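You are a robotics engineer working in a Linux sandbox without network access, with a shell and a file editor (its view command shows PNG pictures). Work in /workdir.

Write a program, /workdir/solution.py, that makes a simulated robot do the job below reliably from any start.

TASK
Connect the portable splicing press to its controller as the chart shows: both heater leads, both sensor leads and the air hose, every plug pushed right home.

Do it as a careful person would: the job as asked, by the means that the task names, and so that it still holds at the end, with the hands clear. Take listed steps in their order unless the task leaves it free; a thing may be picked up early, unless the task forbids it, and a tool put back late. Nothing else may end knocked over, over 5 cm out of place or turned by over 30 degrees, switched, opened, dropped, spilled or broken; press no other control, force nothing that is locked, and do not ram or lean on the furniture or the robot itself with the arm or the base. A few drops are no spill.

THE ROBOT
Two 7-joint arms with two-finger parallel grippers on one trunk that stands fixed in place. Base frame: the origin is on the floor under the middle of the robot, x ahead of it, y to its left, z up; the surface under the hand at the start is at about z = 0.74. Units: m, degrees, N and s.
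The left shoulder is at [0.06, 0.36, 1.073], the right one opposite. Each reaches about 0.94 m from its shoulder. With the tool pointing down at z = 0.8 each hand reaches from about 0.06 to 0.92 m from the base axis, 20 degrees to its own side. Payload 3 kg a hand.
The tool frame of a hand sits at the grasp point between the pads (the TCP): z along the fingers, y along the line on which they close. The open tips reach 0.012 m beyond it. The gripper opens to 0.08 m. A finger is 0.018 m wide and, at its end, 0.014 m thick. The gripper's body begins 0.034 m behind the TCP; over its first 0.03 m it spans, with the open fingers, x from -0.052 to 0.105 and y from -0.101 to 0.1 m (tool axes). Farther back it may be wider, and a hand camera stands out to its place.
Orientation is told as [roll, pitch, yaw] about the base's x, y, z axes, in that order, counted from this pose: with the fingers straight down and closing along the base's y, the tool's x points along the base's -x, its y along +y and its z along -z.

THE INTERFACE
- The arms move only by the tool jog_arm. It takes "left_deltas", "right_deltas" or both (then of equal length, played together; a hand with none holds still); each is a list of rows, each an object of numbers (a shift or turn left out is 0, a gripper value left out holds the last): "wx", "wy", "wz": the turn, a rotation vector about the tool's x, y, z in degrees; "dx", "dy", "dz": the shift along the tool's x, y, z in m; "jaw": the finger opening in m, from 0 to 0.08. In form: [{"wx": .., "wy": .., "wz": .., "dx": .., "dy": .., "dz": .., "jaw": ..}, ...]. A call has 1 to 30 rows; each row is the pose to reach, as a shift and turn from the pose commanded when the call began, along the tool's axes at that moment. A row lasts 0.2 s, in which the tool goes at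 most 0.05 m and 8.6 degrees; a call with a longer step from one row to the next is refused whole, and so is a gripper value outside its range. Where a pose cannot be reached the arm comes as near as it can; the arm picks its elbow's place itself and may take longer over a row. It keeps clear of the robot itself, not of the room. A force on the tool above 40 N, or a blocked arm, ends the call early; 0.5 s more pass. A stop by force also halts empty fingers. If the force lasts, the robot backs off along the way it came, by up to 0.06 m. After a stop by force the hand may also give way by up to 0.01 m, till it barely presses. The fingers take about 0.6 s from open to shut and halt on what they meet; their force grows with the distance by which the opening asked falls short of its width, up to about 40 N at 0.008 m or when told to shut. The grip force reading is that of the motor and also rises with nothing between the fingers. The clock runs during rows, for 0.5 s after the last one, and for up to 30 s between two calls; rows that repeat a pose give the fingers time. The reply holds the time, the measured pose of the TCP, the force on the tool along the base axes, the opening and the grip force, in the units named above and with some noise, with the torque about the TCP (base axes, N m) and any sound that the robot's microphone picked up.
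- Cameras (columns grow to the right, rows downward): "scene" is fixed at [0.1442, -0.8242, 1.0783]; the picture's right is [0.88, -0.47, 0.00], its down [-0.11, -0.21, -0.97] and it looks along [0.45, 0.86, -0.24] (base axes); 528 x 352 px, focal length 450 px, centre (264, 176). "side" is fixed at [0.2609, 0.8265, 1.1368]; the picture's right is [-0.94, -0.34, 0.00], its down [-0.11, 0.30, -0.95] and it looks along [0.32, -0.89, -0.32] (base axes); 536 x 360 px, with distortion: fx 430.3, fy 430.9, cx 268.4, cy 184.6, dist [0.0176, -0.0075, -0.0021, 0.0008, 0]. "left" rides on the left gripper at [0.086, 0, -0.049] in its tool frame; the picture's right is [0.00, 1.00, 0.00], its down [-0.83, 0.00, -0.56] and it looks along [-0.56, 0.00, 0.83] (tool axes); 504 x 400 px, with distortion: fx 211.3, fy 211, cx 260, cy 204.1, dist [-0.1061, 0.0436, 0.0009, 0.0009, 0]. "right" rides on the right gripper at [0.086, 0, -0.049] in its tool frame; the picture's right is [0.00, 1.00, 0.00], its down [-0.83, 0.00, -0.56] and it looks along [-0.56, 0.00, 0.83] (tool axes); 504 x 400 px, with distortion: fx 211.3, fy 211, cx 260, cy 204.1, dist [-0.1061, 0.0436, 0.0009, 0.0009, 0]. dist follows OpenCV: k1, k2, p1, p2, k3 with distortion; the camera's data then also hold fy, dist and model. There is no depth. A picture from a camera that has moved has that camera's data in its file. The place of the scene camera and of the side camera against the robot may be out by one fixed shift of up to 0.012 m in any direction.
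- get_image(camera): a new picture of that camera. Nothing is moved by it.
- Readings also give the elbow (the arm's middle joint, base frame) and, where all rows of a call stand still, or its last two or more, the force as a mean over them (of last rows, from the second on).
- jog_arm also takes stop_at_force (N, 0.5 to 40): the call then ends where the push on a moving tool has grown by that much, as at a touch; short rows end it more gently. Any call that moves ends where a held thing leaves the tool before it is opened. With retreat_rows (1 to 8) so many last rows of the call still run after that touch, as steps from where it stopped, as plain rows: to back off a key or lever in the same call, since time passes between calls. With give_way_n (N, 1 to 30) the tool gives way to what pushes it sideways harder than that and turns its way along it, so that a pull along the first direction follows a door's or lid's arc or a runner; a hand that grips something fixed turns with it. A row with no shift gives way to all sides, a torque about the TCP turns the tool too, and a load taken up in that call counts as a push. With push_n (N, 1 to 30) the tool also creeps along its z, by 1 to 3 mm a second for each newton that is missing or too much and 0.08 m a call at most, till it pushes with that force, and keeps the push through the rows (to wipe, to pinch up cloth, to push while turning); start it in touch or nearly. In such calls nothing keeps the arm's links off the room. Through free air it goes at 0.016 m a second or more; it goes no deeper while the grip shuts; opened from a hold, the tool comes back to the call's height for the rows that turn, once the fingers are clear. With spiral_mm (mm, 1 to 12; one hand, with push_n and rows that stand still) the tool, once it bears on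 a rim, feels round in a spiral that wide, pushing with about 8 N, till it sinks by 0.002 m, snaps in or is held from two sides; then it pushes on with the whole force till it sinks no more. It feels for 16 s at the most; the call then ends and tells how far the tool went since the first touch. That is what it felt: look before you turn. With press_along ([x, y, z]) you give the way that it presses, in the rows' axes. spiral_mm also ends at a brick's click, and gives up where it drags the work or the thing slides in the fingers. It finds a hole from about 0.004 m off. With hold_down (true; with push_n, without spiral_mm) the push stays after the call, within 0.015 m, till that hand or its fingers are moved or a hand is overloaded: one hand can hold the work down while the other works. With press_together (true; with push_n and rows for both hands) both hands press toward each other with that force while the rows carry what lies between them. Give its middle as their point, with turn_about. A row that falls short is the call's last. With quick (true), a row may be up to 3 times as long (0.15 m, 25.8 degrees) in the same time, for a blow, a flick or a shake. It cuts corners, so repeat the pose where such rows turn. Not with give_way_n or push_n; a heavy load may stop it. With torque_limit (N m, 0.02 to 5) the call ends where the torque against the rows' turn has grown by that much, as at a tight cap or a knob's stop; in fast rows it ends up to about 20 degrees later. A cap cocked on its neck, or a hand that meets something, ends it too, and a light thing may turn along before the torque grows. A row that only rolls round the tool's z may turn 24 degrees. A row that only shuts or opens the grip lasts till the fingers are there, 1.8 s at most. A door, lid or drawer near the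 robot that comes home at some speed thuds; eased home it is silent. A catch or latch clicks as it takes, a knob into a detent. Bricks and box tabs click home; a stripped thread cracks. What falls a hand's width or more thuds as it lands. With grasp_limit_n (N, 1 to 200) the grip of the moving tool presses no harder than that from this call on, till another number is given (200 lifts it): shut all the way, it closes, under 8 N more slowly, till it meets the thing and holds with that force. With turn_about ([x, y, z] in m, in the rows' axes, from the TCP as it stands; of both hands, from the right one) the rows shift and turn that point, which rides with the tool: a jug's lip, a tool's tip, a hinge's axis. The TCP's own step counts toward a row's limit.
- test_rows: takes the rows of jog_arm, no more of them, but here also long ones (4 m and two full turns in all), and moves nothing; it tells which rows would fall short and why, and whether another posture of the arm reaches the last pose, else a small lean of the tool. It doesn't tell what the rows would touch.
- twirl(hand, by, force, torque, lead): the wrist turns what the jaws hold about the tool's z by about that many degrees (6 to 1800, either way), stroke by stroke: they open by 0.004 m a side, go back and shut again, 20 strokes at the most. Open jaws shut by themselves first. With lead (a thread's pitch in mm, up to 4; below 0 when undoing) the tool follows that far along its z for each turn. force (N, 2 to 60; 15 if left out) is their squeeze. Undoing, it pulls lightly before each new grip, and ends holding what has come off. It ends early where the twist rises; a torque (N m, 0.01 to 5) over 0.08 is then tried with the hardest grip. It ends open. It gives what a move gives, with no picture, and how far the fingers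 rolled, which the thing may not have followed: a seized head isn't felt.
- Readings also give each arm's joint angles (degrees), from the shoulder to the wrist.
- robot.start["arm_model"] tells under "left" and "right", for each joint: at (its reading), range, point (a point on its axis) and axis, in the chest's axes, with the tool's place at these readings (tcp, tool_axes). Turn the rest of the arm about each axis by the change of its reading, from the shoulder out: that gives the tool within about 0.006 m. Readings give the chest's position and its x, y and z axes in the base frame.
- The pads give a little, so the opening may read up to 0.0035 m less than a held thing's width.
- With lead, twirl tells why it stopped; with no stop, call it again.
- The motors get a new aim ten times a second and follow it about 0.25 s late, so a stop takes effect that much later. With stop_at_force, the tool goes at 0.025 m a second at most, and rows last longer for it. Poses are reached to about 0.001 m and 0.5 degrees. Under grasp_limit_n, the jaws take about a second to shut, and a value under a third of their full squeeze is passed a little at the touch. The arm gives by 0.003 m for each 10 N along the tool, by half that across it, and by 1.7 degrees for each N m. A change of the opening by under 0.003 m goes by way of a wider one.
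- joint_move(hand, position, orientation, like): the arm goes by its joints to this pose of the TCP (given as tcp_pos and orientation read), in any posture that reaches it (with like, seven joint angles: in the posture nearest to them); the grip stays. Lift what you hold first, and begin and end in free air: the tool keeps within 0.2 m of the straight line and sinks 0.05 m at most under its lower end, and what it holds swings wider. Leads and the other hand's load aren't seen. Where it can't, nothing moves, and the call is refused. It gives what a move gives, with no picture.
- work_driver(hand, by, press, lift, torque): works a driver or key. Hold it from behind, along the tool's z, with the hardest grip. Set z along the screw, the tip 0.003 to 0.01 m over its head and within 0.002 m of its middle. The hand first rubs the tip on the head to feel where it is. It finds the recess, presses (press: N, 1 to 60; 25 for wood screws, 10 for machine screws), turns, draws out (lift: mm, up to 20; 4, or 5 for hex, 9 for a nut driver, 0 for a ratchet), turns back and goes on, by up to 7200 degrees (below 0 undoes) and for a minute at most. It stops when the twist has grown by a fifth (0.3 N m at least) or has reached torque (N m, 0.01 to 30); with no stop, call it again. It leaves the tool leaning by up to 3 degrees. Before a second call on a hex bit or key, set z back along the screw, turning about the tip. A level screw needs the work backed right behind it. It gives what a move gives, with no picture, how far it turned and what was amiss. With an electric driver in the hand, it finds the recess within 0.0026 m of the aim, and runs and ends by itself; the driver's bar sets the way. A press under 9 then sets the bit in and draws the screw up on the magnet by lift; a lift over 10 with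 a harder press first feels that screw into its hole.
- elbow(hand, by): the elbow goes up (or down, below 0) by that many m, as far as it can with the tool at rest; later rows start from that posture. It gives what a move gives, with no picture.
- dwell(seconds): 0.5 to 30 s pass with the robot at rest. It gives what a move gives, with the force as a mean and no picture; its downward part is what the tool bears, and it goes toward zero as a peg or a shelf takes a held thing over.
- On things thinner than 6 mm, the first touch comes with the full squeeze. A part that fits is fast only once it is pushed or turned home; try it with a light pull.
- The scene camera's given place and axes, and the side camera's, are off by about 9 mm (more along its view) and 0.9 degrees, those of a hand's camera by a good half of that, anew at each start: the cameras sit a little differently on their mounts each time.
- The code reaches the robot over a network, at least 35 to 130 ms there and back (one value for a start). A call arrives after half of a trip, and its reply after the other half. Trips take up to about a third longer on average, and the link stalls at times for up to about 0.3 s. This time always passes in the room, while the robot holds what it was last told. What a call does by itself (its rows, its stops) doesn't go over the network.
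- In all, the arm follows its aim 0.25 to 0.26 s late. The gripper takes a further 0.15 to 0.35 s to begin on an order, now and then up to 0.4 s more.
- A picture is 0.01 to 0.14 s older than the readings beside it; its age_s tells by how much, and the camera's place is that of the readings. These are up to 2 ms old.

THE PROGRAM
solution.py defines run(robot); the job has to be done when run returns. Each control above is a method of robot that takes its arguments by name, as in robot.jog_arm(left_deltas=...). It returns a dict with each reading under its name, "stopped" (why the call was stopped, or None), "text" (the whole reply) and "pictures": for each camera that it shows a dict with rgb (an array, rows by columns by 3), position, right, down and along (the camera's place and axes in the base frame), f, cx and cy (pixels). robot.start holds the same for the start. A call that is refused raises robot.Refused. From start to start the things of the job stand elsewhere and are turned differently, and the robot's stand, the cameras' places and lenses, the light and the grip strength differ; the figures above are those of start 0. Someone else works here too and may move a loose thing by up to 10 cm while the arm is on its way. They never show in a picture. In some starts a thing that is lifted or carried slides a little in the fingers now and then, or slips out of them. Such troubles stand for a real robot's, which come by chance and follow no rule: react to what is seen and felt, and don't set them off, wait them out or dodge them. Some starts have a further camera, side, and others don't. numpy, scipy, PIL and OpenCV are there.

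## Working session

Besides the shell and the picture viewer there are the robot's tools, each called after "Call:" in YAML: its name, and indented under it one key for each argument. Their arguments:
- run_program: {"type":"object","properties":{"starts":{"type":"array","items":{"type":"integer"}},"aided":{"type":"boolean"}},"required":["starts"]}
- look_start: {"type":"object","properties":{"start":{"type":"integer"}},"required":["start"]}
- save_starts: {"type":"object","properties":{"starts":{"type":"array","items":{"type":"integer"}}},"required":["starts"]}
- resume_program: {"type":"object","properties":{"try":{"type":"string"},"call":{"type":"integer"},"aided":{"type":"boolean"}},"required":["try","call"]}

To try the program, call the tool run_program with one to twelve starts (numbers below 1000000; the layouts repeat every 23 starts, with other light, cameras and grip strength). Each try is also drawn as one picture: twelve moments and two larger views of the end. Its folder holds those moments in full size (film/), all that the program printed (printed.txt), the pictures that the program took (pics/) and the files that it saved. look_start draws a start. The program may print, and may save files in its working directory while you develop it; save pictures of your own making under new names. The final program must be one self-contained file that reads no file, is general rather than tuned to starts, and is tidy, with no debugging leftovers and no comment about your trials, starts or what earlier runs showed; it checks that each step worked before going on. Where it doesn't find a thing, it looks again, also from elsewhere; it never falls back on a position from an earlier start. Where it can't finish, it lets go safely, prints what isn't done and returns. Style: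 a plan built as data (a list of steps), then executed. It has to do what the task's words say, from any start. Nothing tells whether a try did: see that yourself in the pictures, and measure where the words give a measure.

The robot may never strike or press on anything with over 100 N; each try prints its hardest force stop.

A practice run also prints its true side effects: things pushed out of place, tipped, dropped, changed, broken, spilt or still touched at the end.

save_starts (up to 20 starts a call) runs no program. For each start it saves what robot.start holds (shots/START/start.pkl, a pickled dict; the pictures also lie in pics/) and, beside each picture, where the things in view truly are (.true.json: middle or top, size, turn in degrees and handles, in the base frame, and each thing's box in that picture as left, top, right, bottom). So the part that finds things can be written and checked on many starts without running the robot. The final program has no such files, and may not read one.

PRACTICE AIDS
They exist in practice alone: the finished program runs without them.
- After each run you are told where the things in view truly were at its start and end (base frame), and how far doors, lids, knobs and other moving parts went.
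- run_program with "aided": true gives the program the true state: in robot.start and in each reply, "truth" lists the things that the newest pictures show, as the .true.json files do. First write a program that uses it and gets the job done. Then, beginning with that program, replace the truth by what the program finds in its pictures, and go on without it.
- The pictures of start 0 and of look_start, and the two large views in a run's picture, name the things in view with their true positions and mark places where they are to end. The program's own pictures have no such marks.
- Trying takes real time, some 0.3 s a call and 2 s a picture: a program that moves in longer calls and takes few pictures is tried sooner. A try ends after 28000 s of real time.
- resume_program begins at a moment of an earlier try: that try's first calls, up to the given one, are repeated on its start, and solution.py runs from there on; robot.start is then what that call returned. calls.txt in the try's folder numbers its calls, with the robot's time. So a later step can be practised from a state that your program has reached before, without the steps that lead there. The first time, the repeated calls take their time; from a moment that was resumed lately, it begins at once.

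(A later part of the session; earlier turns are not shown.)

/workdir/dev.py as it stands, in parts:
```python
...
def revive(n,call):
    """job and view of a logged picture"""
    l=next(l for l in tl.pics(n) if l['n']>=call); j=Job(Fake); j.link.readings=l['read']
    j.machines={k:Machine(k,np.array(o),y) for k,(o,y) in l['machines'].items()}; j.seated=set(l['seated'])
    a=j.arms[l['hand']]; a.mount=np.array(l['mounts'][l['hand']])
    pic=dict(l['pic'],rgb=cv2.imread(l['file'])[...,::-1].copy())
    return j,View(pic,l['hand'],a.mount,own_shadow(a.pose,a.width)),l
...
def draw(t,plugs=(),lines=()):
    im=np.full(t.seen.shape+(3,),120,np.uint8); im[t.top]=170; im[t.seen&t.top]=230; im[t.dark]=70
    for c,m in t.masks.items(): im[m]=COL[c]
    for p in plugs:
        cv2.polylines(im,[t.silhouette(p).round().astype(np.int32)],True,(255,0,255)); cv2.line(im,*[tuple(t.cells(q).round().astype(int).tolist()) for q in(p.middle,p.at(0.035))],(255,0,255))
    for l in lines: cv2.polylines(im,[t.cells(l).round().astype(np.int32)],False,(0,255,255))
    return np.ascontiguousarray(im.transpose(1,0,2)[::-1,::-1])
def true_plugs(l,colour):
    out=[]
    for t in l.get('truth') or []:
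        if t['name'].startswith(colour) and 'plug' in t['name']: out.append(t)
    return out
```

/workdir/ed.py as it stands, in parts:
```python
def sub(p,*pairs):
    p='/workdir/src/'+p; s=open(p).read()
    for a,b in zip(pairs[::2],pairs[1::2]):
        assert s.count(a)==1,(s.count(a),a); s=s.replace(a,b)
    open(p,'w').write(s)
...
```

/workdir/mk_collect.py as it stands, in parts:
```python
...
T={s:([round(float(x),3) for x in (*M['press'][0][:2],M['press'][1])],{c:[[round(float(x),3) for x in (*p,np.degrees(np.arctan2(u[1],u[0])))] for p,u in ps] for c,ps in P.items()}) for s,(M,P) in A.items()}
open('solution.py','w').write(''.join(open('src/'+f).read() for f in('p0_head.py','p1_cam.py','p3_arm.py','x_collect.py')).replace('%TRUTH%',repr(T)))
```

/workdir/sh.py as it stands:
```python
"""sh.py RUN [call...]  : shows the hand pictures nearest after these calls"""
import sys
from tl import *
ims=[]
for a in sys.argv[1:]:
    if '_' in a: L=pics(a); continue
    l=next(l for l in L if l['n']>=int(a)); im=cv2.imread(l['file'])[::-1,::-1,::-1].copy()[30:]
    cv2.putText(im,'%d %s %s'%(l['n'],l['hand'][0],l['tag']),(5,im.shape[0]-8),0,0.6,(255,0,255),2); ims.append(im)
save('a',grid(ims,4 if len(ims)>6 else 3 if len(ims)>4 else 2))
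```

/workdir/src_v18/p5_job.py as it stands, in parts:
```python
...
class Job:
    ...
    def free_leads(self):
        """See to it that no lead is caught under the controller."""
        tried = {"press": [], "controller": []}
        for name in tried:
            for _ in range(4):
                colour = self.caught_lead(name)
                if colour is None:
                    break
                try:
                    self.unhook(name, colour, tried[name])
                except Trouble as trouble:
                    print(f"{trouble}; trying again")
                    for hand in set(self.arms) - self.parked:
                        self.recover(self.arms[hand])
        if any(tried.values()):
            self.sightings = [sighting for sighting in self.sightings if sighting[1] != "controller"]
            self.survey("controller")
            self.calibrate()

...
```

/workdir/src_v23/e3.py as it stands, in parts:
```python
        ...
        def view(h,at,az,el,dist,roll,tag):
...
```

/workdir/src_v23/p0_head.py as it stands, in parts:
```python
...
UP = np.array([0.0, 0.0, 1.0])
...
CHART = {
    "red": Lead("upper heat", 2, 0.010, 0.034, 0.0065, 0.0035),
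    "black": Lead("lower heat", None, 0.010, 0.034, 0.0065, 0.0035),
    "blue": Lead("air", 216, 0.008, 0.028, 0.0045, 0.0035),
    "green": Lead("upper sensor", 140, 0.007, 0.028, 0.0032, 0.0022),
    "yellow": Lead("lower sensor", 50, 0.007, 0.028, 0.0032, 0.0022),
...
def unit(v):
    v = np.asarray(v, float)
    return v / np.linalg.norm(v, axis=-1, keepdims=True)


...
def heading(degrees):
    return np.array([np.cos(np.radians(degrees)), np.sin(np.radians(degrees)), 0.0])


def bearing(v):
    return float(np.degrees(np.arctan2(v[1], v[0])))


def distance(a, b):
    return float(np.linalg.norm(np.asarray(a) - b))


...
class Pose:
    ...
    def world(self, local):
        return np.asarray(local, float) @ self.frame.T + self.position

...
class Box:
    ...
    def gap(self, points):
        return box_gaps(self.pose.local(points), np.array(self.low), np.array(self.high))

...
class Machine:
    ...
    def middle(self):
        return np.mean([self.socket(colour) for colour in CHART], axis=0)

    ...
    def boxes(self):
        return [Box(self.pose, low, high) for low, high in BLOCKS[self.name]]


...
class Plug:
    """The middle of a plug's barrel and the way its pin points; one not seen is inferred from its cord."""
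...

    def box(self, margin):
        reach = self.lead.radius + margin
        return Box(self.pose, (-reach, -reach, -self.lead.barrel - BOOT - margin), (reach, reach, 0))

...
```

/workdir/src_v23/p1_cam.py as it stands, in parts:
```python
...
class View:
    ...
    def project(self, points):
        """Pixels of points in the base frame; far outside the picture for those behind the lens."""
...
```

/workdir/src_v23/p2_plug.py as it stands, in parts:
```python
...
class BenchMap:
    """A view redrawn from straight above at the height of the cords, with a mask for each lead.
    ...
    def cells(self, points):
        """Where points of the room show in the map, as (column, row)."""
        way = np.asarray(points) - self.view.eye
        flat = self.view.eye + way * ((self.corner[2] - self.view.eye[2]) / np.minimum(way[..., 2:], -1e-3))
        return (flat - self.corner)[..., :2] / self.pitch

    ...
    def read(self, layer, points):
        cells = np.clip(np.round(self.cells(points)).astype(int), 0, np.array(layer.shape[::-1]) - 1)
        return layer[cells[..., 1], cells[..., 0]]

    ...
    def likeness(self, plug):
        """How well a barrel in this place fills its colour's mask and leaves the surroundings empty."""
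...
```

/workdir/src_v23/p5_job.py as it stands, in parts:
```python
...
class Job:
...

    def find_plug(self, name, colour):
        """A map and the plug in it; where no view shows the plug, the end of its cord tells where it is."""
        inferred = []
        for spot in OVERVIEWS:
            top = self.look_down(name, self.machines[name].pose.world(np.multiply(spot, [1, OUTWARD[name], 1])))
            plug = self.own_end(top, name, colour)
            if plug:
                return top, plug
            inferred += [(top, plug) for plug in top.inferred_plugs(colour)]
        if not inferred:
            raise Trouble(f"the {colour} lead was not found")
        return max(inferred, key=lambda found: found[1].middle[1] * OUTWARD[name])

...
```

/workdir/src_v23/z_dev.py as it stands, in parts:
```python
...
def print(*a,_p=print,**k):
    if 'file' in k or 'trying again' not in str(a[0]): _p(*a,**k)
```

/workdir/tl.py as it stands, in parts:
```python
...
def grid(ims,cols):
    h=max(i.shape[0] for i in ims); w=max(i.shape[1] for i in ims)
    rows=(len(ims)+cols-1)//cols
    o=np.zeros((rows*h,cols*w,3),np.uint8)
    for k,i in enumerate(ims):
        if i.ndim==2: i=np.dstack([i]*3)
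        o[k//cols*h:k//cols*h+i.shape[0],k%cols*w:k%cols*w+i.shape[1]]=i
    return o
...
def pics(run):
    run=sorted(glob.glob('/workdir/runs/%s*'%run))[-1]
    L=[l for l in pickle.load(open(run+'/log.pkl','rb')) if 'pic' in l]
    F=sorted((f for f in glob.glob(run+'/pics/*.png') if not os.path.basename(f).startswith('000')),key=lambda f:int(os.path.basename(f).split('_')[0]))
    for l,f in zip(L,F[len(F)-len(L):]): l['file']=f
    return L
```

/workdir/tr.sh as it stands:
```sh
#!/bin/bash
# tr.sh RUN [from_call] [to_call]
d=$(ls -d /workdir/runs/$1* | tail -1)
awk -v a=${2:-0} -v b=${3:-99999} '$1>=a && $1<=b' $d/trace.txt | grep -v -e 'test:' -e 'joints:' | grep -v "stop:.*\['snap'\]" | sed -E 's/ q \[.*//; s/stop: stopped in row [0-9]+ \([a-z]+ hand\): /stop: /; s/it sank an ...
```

```bash
cd /workdir && sed -n 1,75p src/p1_cam.py
```

```text
# ---------------------------------------------------------------- cameras

class View:
    """A hand camera's picture; mount is the correction of its given place (m) and axes (degrees)."""

    def __init__(self, picture, hand, mount, fingers=()):
        self.picture, self.hand, self.fingers, self.rgb = picture, hand, list(fingers), picture["rgb"]
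        given = axes(picture["along"], picture["right"])
        self.eye = np.array(picture["position"], float) + given @ mount[:3]
        self.frame = given @ turn(mount[3:])
        self.focal = np.array([picture["f"], picture.get("fy", picture["f"])], float)
        self.centre = np.array([picture["cx"], picture["cy"]], float)
        self.dist = np.array(picture.get("dist", np.zeros(5)), float)

    def remounted(self, mount):
        return View(self.picture, self.hand, mount, self.fingers)

    def project(self, points):
        """Pixels of points in the base frame; far outside the picture for those behind the lens."""
        c = (np.asarray(points, float) - self.eye) @ self.frame
        depth = np.maximum(c[..., 2], 1e-3)
        x, y = np.clip(c[..., 0] / depth, -4, 4), np.clip(c[..., 1] / depth, -4, 4)
        k1, k2, p1, p2, k3 = self.dist
        r = x * x + y * y
        bounded = np.minimum(r, 3.0)
        gain = 1 + bounded * (k1 + bounded * (k2 + bounded * k3))
        bent = np.stack([x * gain + 2 * p1 * x * y + p2 * (r + 2 * x * x),
                         y * gain + p1 * (r + 2 * y * y) + 2 * p2 * x * y], axis=-1)
        return bent * self.focal + self.centre

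    def rays(self, pixels):
        matrix = np.array([[self.focal[0], 0, self.centre[0]], [0, self.focal[1], self.centre[1]], [0, 0, 1]])
        flat = cv2.undistortPointsIter(np.asarray(pixels, float).reshape(-1, 1, 2), matrix, self.dist, None, None,
                                       (cv2.TERM_CRITERIA_COUNT, 30, 0)).reshape(-1, 2)
        return unit(np.c_[flat, np.ones(len(flat))] @ self.frame.T)

    def at_height(self, pixels, z):
        rays = self.rays(pixels)
        return self.eye + rays * ((z - self.eye[2]) / np.minimum(rays[:, 2], -1e-3))[:, None]

    def sample(self, image, pixels, blend=cv2.INTER_LINEAR):
        pixels = pixels.astype(np.float32)
        return cv2.remap(image, pixels[..., 0], pixels[..., 1], blend)

    def shows(self, pixels, border=3):
        height, width = self.rgb.shape[:2]
        return ((pixels >= border) & (pixels < [width - border, height - border])).all(axis=-1)


def plane_grid(middle, across, down, columns, rows, pitch):
    a, b = np.meshgrid((np.arange(columns) - (columns - 1) / 2) * pitch, (np.arange(rows) - (rows - 1) / 2) * pitch)
    return middle + a[..., None] * across + b[..., None] * down


# ---------------------------------------------------------------- finding the machines

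def socket_template(name, colour, pitch, blur):
    """A socket on its panel: dark hole, bright ring, grey flange with four bright screws. The blur is a
    covariance in the panel's plane."""
    half, fine = int(0.014 / pitch), 3
    line = np.arange(-(half + 6) * fine, (half + 6) * fine + 1) * pitch / fine
    x, y = np.meshgrid(line, line)
    r = np.hypot(x, y)
    face = np.where(r < CHART[colour].pin_radius + 0.0002, 0.1, np.where(r < 0.0097, 1.0, 0.42))
    face[np.hypot(abs(x) - 0.0103, abs(y) - 0.0103) < 0.0012] = 0.9
    face[np.maximum(abs(x), abs(y)) > 0.013] = 1.05 if name == "controller" else 0.3 if colour == "blue" else 0.8
    u, v = np.meshgrid(*[2 * np.pi * np.fft.fftfreq(len(line), pitch / fine)] * 2)
    spread = blur + np.eye(2) * pitch ** 2 / 12
    soft = np.fft.ifft2(np.fft.fft2(face) * np.exp(-(spread[0, 0] * u * u + 2 * spread[0, 1] * u * v + spread[1, 1] * v * v) / 2))
    return soft.real[6 * fine:-6 * fine:fine, 6 * fine:-6 * fine:fine].astype(np.float32)


def match_socket(view, machine, colour, reach):
    """Pixel and match score of one socket, searched within reach of where it should be."""
```

```bash
cd /workdir && cat >> src/p2_plug.py <<'E'


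def plug_aloft(maps, colour, spots):
    """A plug of this colour that is not lying on the bench, if three maps agree on it at one of these spots."""
    def bulk(top):
        nearness = (top.view.eye[2] - spots[:, 2]) / (top.view.eye[2] - top.corner[2])
        return np.minimum(top.read(top.depths[colour], spots) * nearness / lead.radius, 1.2)

    def agreement(plug):
        return sorted(top.likeness(plug) for top in maps)[-3:]

    def cord_behind(plug):
        fan = plug.tail - 0.012 * plug.axis + 0.003 * np.array(list(product((-1, 0, 1), repeat=3)))
        return sum(top.read(top.masks[colour], fan).sum() for top in maps)

    lead = CHART[colour]
    scores = np.sort([bulk(top) for top in maps], axis=0)[-3:].prod(axis=0)
    ways = [heading(a) * np.cos(dip) - UP * np.sin(dip) for a in range(0, 360, 30) for dip in np.radians([0, 25, 50, 75])]
    for _ in range(3):
        if scores.max() < 0.2:
            break
        plug = max((Plug(colour, spots[scores.argmax()], way) for way in ways), key=lambda plug: sum(agreement(plug)))
        for step in np.repeat([0.004, 0.002, 0.001], 3):
            nudges = step * np.vstack([np.eye(3), -np.eye(3)])
            plug = max(plug, *(replace(plug, middle=plug.middle + nudge) for nudge in nudges),
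                       *(replace(plug, axis=unit(plug.axis + 50 * nudge)) for nudge in nudges), key=lambda plug: sum(agreement(plug)))
        if min(agreement(plug)) > 0.45 and plug.aloft(maps[0].bench):
            return max(plug, replace(plug, axis=-plug.axis), key=cord_behind)
        scores[np.linalg.norm(spots - plug.middle, axis=1) < 0.035] = 0
    return None
E
cat > e1.py <<'E'
from ed import *
sub('p0_head.py','''    def box(self, margin):''','''    def aloft(self, bench):
        return self.middle[2] > bench + self.lead.radius + 0.009

    def box(self, margin):''')
sub('p5_job.py','''    def find_plug(self, name, colour):''','''    def find_aloft(self, name, colour, views):
        """The plug of this colour, if it lies on the controller or hangs in the air."""
        space, frame = self.space(), self.machines[name].pose
        spots = frame.world(np.mgrid[-0.26:0.05:0.005, -0.3:0.3:0.005, 0.015:0.18:0.005].reshape(3, -1).T)
        for box in space.boxes + [plug.box(0.01) for plug in space.seated]:
            spots = spots[box.gap(spots) > 0.003]
        dark = [machine.boxes()[-1] for machine in space.machines if colour == "black"]
        return plug_aloft([BenchMap(view, view.eye + [0.19, 0, 0], (0.56, 0.72), 0.001, space.bench, dark) for view in views],
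                          colour, spots)

    def find_plug(self, name, colour):''')
E
python e1.py; cat > t_al.py <<'E'
from dev import *
import itertools
# every stretch of >=3 overviews in a row, every colour
for run in sys.argv[1:]:
    L=tl.pics(run); seen=set()
    for isov,g in itertools.groupby(L,key=lambda l:l['tag']=='over' and l['hand']):
        g=list(g)
        if not isov or len(g)<3 or len(g[0]['machines'])<2: continue
        g=g[:5]; R=[revive(run,l['n']) for l in g]; j=R[0][0]; name='press' if isov=='left' else 'controller'
        for c in CHART:
            if (name,c) in j.seated: continue
            T=[t for l in g for t in true_plugs(l,c) if t['centre'][2]-.74-CHART[c].radius>0.009 and all(distance(t['centre'],p.middle)>0.015 for p in j.space().seated)]
            key=(c,len(g),tuple(np.round(T[0]['centre'],2)) if T else None)
            if key in seen: continue
            seen.add(key); t0=time.process_time(); p=j.find_aloft(name,c,[r[1] for r in R]); dt=time.process_time()-t0
            if p or T: print(run,g[0]['n'],len(g),c,'true',T and (T[0]['centre'],T[0]['tilt']),'found',p and (p.middle.round(3),'bear %.0f tilt %.0f'%(bearing(p.axis),np.degrees(np.arccos(-p.axis[2])))),'%.1fs'%dt)
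E
python t_al.py 023_start50 023_start70 023_start72 023_start81 022_start85 022_start54 017_start31 015_start35 015_start42 015_start61 016_start32 015_start62 2>&1 | cut -c1-200
```

```text
023_start50 321 5 blue true ([0.736, -0.107, 0.778], 56) found (array([ 0.736, -0.107,  0.778]), 'bear -132 tilt 61') 2.5s
023_start50 508 3 blue true ([0.743, -0.11, 0.783], 61) found (array([ 0.743, -0.11 ,  0.782]), 'bear -121 tilt 58') 1.6s
023_start50 530 5 blue true ([0.758, -0.106, 0.774], 46) found (array([ 0.758, -0.105,  0.775]), 'bear -120 tilt 44') 2.2s
023_start50 551 4 blue true ([0.758, -0.106, 0.774], 46) found (array([ 0.758, -0.105,  0.775]), 'bear -123 tilt 46') 1.7s
023_start70 372 5 green true ([0.705, -0.271, 0.811], 83) found None 2.8s
023_start70 397 5 green true ([0.681, -0.273, 0.809], 90) found (array([ 0.679, -0.272,  0.81 ]), 'bear -57 tilt 87') 2.6s
023_start70 468 5 green true ([0.713, -0.287, 0.809], 90) found None 2.3s
023_start72 539 5 green true ([0.771, -0.21, 0.809], 90) found None 2.2s
023_start72 570 5 green true ([0.707, -0.223, 0.809], 90) found (array([ 0.704, -0.222,  0.81 ]), 'bear -90 tilt 115') 2.2s
023_start72 597 5 green true ([0.699, -0.235, 0.809], 90) found (array([ 0.696, -0.235,  0.81 ]), 'bear -73 tilt 102') 2.8s
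023_start81 411 5 green true ([0.739, -0.244, 0.809], 90) found (array([ 0.74 , -0.243,  0.809]), 'bear -71 tilt 66') 2.8s
023_start81 477 5 green true ([0.759, -0.231, 0.809], 90) found None 2.4s
023_start81 503 5 green true ([0.761, -0.223, 0.809], 90) found None 2.5s
022_start85 63 5 black true [] found (array([ 0.633, -0.349,  0.765]), 'bear 148 tilt 160') 2.0s
022_start85 63 5 yellow true [] found (array([ 0.59, -0.36,  0.76]), 'bear -120 tilt 161') 2.0s
022_start54 430 5 yellow true ([0.703, -0.323, 0.809], 89) found None 2.8s
017_start31 392 5 yellow true ([0.753, -0.335, 0.809], 90) found (array([ 0.75 , -0.332,  0.812]), 'bear -111 tilt 101') 2.1s
017_start31 573 5 yellow true ([0.749, -0.332, 0.809], 90) found (array([ 0.746, -0.331,  0.814]), 'bear 119 tilt 121') 2.5s
015_start35 323 5 blue true ([0.708, -0.184, 0.81], 90) found (array([ 0.705, -0.182,  0.811]), 'bear -58 tilt 96') 2.4s
015_start61 64 5 red true [] found (array([ 0.563, -0.181,  0.764]), 'bear -120 tilt 143') 1.8s
015_start61 64 5 blue true [] found (array([ 0.554, -0.342,  0.758]), 'bear -132 tilt 146') 2.0s
015_start61 64 5 green true [] found (array([ 0.539, -0.35 ,  0.759]), 'bear 129 tilt 164') 1.9s
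015_start61 64 5 yellow true [] found (array([ 0.527, -0.258,  0.77 ]), 'bear -169 tilt 172') 2.0s
015_start61 505 5 blue true ([0.658, -0.116, 0.793], 72) found (array([ 0.658, -0.114,  0.794]), 'bear -153 tilt 69') 2.4s
015_start61 526 3 blue true ([0.658, -0.116, 0.793], 72) found (array([ 0.66 , -0.113,  0.794]), 'bear -152 tilt 77') 1.7s
```

```bash
cd /workdir && cat > t_al2.py <<'E'
from dev import *
ims=[]
for a in sys.argv[1:]:
    run,call,c=a.split(':'); L=[l for l in tl.pics(run) if l['n']>=int(call)][:5]
    T=[t for l in L for t in true_plugs(l,c) if t['centre'][2]>0.8 and t['centre'][1]<-0.1][0]
    for l in L:
        j,v,_=revive(run,l['n']); top=BenchMap(v,v.eye+[0.19,0,0],(0.56,0.72),0.001,0.74,[]); im=draw(top); H,W=im.shape[:2]
        cx,cy=top.cells(np.array(T['centre'])); r,cc=int(H-1-cx),int(W-1-cy); im=np.pad(im,((300,300),(300,300),(0,0)))
        a=cv2.resize(im[r+250:r+350,cc+250:cc+350],(200,200),interpolation=0)
        px=v.project(np.array(T['centre'])).astype(int); P=np.pad(v.rgb,((300,300),(300,300),(0,0)))
        b=cv2.resize(P[px[1]+270:px[1]+330,px[0]+270:px[0]+330][::-1,::-1],(200,200),interpolation=2); ims.append(np.hstack([a,b]))
cv2.imwrite('v/a.png',tl.grid(ims,5)[...,::-1])
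E
python t_al2.py 023_start70:372:green 023_start72:539:green 022_start54:430:yellow 023_start81:411:green
```

```text
(no output)
```

View /workdir/v/a.png

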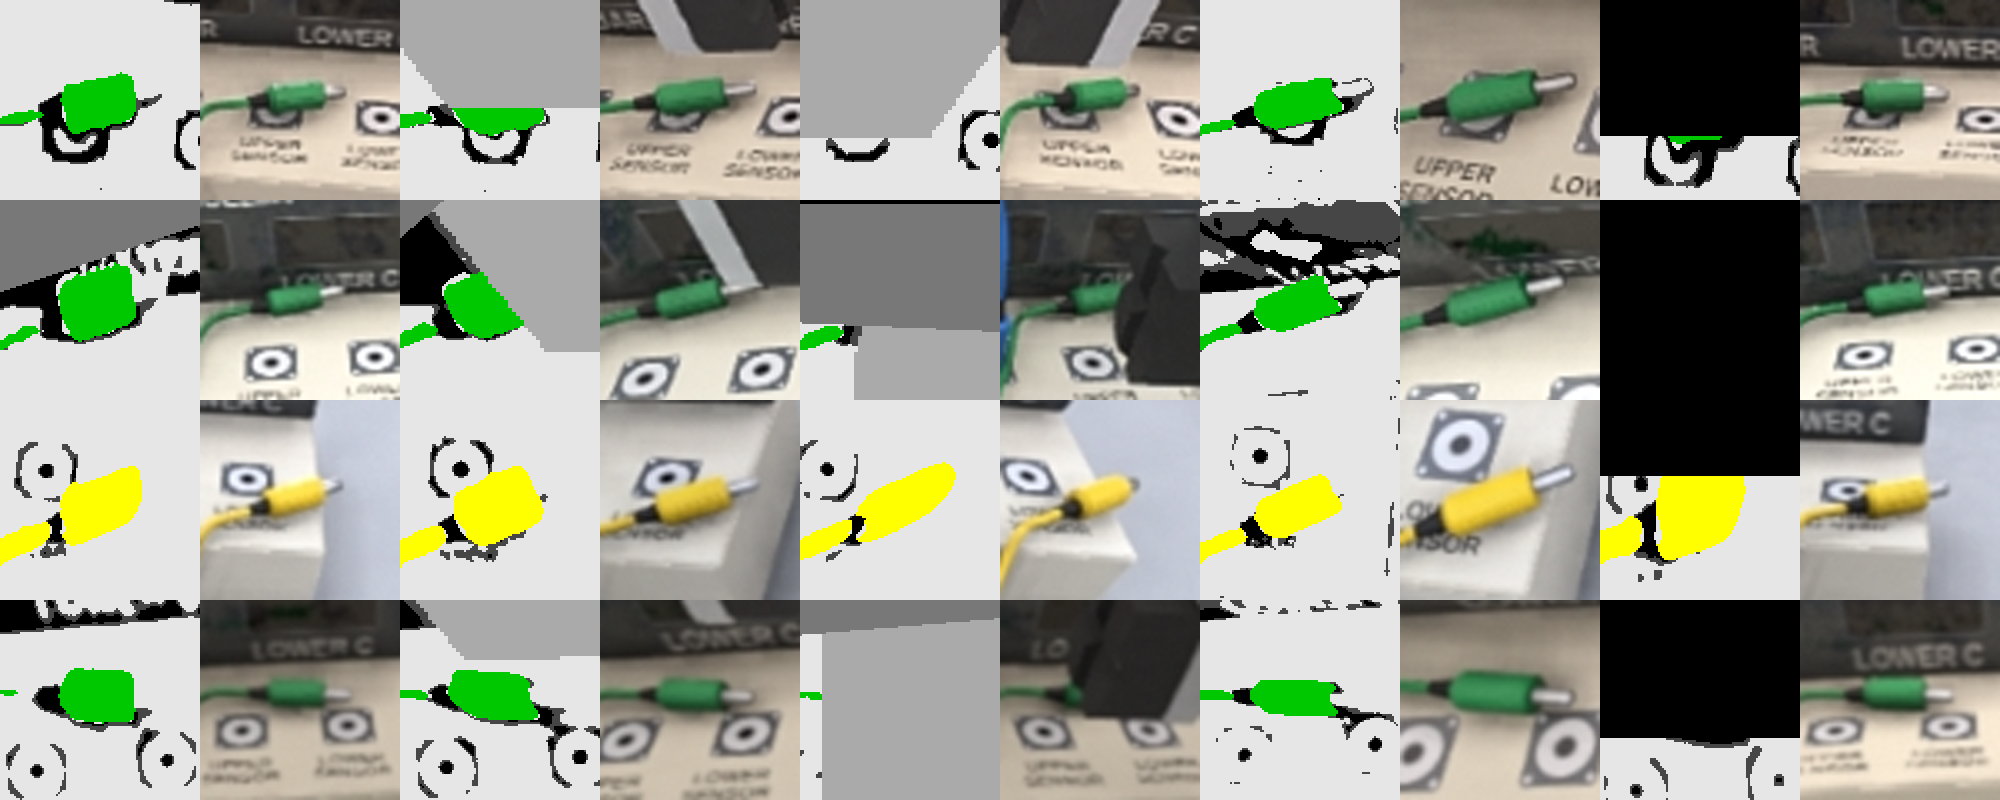

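```bash
cd /workdir && cat > e1.py <<'E'
from ed import *
sub('p5_job.py','''np.mgrid[-0.26:0.05:0.005, -0.3:0.3:0.005, 0.015:0.18:0.005]''','''np.mgrid[-0.26:0.05:0.005, -0.3:0.3:0.005, 0.008:0.18:0.005]''',
'''BenchMap(view, view.eye + [0.19, 0, 0], (0.56, 0.72), 0.001, space.bench, dark)''','''BenchMap(view, frame.position, (0.7, 0.9), 0.001, space.bench, dark)''')
sub('p2_plug.py','''    for _ in range(3):
        if scores.max() < 0.2:''','''    for _ in range(4):
        if scores.max() < 0.15:''')
E
python e1.py; python t_al.py 023_start70 023_start72 023_start81 022_start85 022_start54 017_start31 015_start61 2>&1 | cut -c1-200
```

```text
023_start70 372 5 green true ([0.705, -0.271, 0.811], 83) found (array([ 0.704, -0.269,  0.811]), 'bear -59 tilt 72') 3.7s
023_start70 397 5 green true ([0.681, -0.273, 0.809], 90) found (array([ 0.682, -0.271,  0.808]), 'bear -66 tilt 96') 3.8s
023_start70 468 5 green true ([0.713, -0.287, 0.809], 90) found (array([ 0.715, -0.285,  0.808]), 'bear -125 tilt 97') 3.4s
023_start72 119 5 black true [] found (array([ 0.502, -0.219,  0.766]), 'bear -94 tilt 134') 3.3s
023_start72 539 5 green true ([0.771, -0.21, 0.809], 90) found None 3.2s
023_start72 570 5 green true ([0.707, -0.223, 0.809], 90) found (array([ 0.706, -0.221,  0.808]), 'bear -51 tilt 90') 3.1s
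023_start72 597 5 green true ([0.699, -0.235, 0.809], 90) found (array([ 0.7  , -0.234,  0.808]), 'bear -70 tilt 96') 3.3s
023_start81 411 5 green true ([0.739, -0.244, 0.809], 90) found (array([ 0.742, -0.241,  0.806]), 'bear -90 tilt 90') 3.5s
023_start81 477 5 green true ([0.759, -0.231, 0.809], 90) found (array([ 0.761, -0.229,  0.809]), 'bear -90 tilt 107') 3.4s
023_start81 503 5 green true ([0.761, -0.223, 0.809], 90) found (array([ 0.756, -0.222,  0.813]), 'bear -116 tilt 108') 3.4s
022_start85 63 5 black true [] found (array([ 0.629, -0.341,  0.778]), 'bear -180 tilt 161') 2.5s
022_start54 430 5 yellow true ([0.703, -0.323, 0.809], 89) found (array([ 0.699, -0.322,  0.811]), 'bear -81 tilt 104') 2.9s
017_start31 392 5 yellow true ([0.753, -0.335, 0.809], 90) found (array([ 0.746, -0.332,  0.814]), 'bear -64 tilt 72') 3.4s
017_start31 573 5 yellow true ([0.749, -0.332, 0.809], 90) found None 4.2s
015_start61 64 5 green true [] found (array([ 0.538, -0.355,  0.757]), 'bear -84 tilt 76') 2.4s
015_start61 64 5 yellow true [] found (array([ 0.526, -0.258,  0.774]), 'bear -150 tilt 170') 2.4s
015_start61 505 5 blue true ([0.658, -0.116, 0.793], 72) found (array([ 0.66 , -0.113,  0.794]), 'bear -153 tilt 77') 2.5s
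015_start61 526 3 blue true ([0.658, -0.116, 0.793], 72) found (array([ 0.66 , -0.113,  0.794]), 'bear -153 tilt 74') 1.7s
```

```bash
cd /workdir && ./tr.sh 023_start44 211 460 | cut -c1-130 | grep -v raked | head -40; python sh.py 023_start44 222 240 258 288 330 385 412 430
```

```text
211 STEP 9 connect controller red
212 TROUBLE travel the arm fell short of its goal
223 grip red [0.571,-0.096] -77 SWEEP 13 r0.0 t1 face 13 skew -90 lean 0 jaw 0 cost 1.0 [(90,0)]
229 stop: touch [] [0.5835,-0.1435,0.7526] [-0.9,-0.3,0.2]
239 grip red [0.572,-0.095] -77 SWEEP 13 r0.0 t1 face 13 skew -90 lean 0 jaw 0 cost 1.8 [(90,0)]
244 stop: touch [] [0.5712,-0.0319,0.7575] [0.4,-0.1,0.9]
255 grip blue [0.625,-0.153] -80 RAKE r8.0 t4 face 3 skew 82 lean 20 jaw 0 cost 4.2 [(90,0)]
270 grip red [0.571,-0.093] -78 SWEEP 12 r0.0 t1 face 12 skew -90 lean 0 jaw 0 cost 5.7 [(90,0)]
276 stop: touch [] [0.5824,-0.0275,0.7524] [0.4,-0.2,0.0]
286 grip red [0.57,-0.093] -76 SWEEP 14 r0.0 t1 face 14 skew -90 lean 0 jaw 0 cost 4.8 [(90,0)]
292 stop: the force on the tool passed its limit at 40 N (the readings are from after the [] [0.58,-0.1408,0.7523] [-1.4,-1.1,0.6]
302 grip red [0.57,-0.09] -77 SWEEP 13 r0.0 t1 face 13 skew -90 lean 0 jaw 0 cost 6.4 [(90,0)]
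308 stop: touch [] [0.5825,-0.1387,0.7529] [-1.0,-0.3,0.3]
318 grip red [0.57,-0.09] -78 SWEEP 12 r0.0 t1 face 12 skew -90 lean 0 jaw 0 cost 7.0 [(90,0)]
324 stop: touch [] [0.5756,-0.0245,0.7522] [-0.2,-0.4,0.6]
334 grip red [0.57,-0.09] -77 SWEEP 13 r0.0 t1 face 13 skew -90 lean 0 jaw 0 cost 9.1 [(90,0)]
350 grip red [0.57,-0.09] -77 SWEEP 13 r0.0 t1 face 13 skew -90 lean 0 jaw 0 cost 9.8 [(90,0)]
355 stop: touch [] [0.5702,-0.0265,0.7574] [0.0,-0.3,0.8]
366 grip blue [0.632,-0.148] -78 RAKE r3.5 t1 face 3 skew 81 lean 20 jaw 0 cost 6.2 [(90,0)]
381 grip red [0.57,-0.09] -78 SWEEP 12 r0.0 t1 face 12 skew -90 lean 0 jaw 0 cost 12.0 [(90,0)]
395 grip red [0.57,-0.09] -78 r3.5 t1 face 95 skew -7 lean 0 jaw 18 cost 13.0 [(90,0)]
400 stop: touch [] [0.5599,-0.0339,0.7581] [0.0,0.4,1.0]
400 TROUBLE pick the fingers did not get down round the red plug
412 grip red [0.569,-0.089] -78 SWEEP 12 r0.0 t1 face 12 skew -90 lean 0 jaw 0 cost 12.9 [(90,0)]
418 stop: the force on the tool passed its limit at 40 N (the readings are from after the [] [0.5779,-0.0424,0.7521] [-1.3,-1.0,1.
429 grip red [0.569,-0.089] -78 r10.0 t2 face -26 skew 52 lean 0 jaw 79 cost 13.9 [(90,0)]
433 stop: touch [] [0.5711,-0.087,0.7579] [0.6,0.3,0.8]
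435 picked firm=False w 36.8 [-10.2,-15.8,8.0]
441 laid [0.494,-0.046] face -51
450 grip red [0.499,-0.047] -98 firm r10.0 t7 face 82 skew 0 lean -39 jaw 28 cost 1.3 [(90,0)]
454 picked firm=True w 18.5 [9.2,-0.1,23.0]
455 lifted up/lat/fwd [0.0,-0.0,-0.0] tilt 90
```

View /workdir/v/a.png

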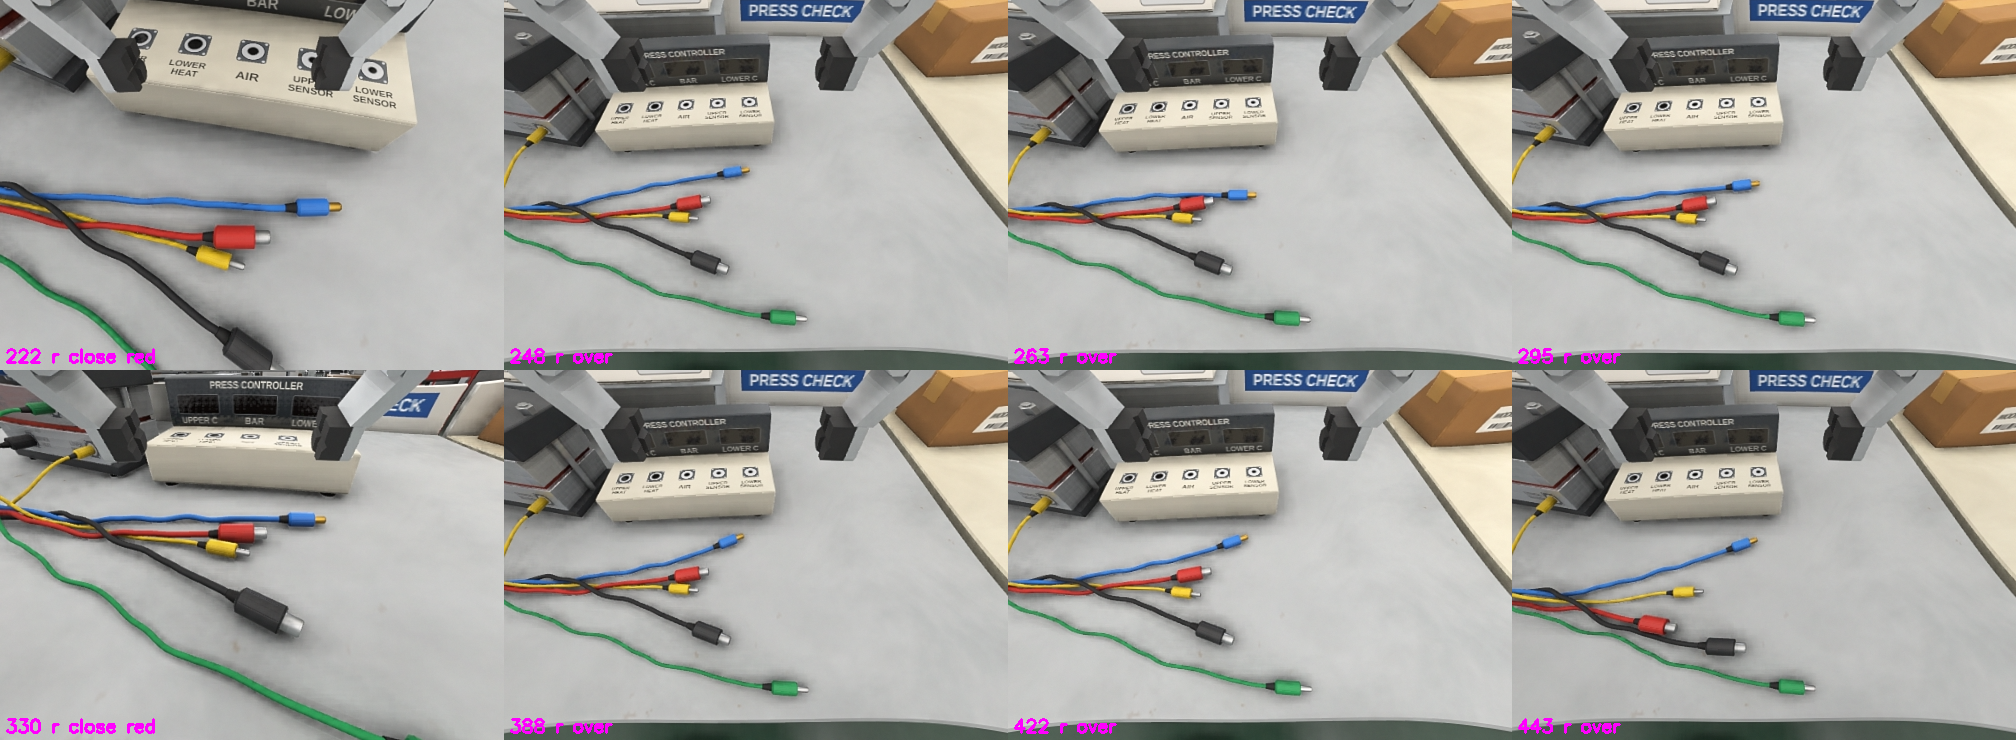

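```bash
cd /workdir && ./tr.sh 023_start85 73 200 | cut -c1-120 | grep -v -e raked -e up/lat| head -22; ./tr.sh 023_start84 372 470 | cut -c1-120 | grep -v -e raked -e up/lat| head -14;  ./tr.sh 023_start81 345 372 | cut -c1-120 | grep -v -e raked -e up/lat| head; python sh.py 023_start85 80 113 150 175 023_start84 375 390 406 440
```

```text
73 STEP 4 connect press yellow
83 grip yellow [0.582,0.219] 89 SWEEP 179 r0.0 t1 face -1 skew 90 lean 0 jaw 0 cost 1.0 [(90,0)]
89 stop: touch [] [0.5391,0.1606,0.7523] [0.1,0.7,0.1]
99 grip yellow [0.583,0.219] 89 r2.2 t1 face -85 skew 6 lean 0 jaw 15 cost 4.8 [(90,0)]
106 TROUBLE pick the fingers missed the yellow plug
117 grip yellow [0.586,0.22] 89 r2.2 t1 face 93 skew 4 lean 0 jaw 16 cost 5.3 [(90,0)]
124 picked firm=False w 2.4 [-113.7,0.0,10.9]
130 laid [0.603,0.192] face 102
139 grip yellow [0.602,0.292] 87 SWEEP -3 r0.0 t1 face -3 skew -90 lean 0 jaw 0 cost 2.8 [(90,0)]
143 stop: touch [] [0.5994,0.3374,0.7524] [-0.2,0.2,0.0]
153 grip yellow [0.602,0.292] 87 SWEEP -3 r0.0 t1 face -3 skew -90 lean 0 jaw 0 cost 4.9 [(90,0)]
168 grip yellow [0.602,0.292] 87 SWEEP 177 r0.0 t1 face -3 skew 90 lean 0 jaw 0 cost 6.9 [(90,0)]
173 stop: touch [] [0.6033,0.3384,0.7525] [-0.5,-0.7,0.7]
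184 grip yellow [0.602,0.292] 88 firm r7.0 t2 face 88 skew 0 lean 30 jaw 27 cost 0.2 [(90,0)]
191 picked firm=True w 12.9 [-17.2,-0.1,20.5]
198 insert True [-0.8,-0.4,1.3] w 12.9
200 STEP 5 connect press green
372 STEP 11 connect controller blue
382 grip blue [0.591,-0.235] -118 RAKE r3.5 t1 face -4 skew -66 lean 20 jaw 0 cost 8.8 [(90,0)]
398 grip blue [0.568,-0.239] -102 SWEEP 168 r0.0 t1 face -12 skew -90 lean 0 jaw 0 cost 2.0 [(91,0)]
403 stop: touch [] [0.5548,-0.2829,0.7525] [-0.4,0.0,0.5]
413 grip blue [0.567,-0.238] -104 SWEEP 166 r0.0 t1 face -14 skew -90 lean 0 jaw 0 cost 3.6 [(90,0)]
418 stop: touch [] [0.5714,-0.2868,0.7525] [-0.4,-0.4,0.3]
419 stop: touch [] [0.536,-0.2783,0.7525] [-0.5,0.0,0.2]
429 grip blue [0.567,-0.238] -104 SWEEP 166 r0.0 t1 face -14 skew -90 lean 0 jaw 0 cost 5.7 [(90,0)]
435 stop: touch [] [0.5314,-0.2772,0.7524] [0.1,0.8,-0.4]
445 grip blue [0.567,-0.238] -104 r8.0 t5 face -74 skew 30 lean 18 jaw 46 cost 6.3 [(90,0)]
453 picked firm=False w 14.6 [-10.9,-0.8,15.9]
459 laid [0.471,-0.234] face -109
469 grip blue [0.47,-0.232] -115 firm r8.0 t5 face 65 skew 0 lean -39 jaw 29 cost 1.2 [(90,0)]
345 picked firm=True w 14.8 [10.1,-0.6,20.6]
351 insert True [0.5,-2.6,-0.6] w 14.6
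353 STEP 12 connect controller green
354 stop: touch [] [0.6953,-0.1699,0.8361] [-0.6,-6.3,1.4]
354 TROUBLE travel the hand met something on its way
354 SLIPOUT 0
355 stop: touch [] [0.6957,-0.1709,0.836] [-1.2,-4.1,-0.2]
355 TROUBLE travel the hand met something on its way
366 grip green [0.547,-0.226] -64 SWEEP 26 r0.0 t1 face 26 skew -90 lean 0 jaw 0 cost 1.3 [(90,0)]
371 stop: touch [] [0.5931,-0.2549,0.7526] [0.3,1.0,-0.5]
```

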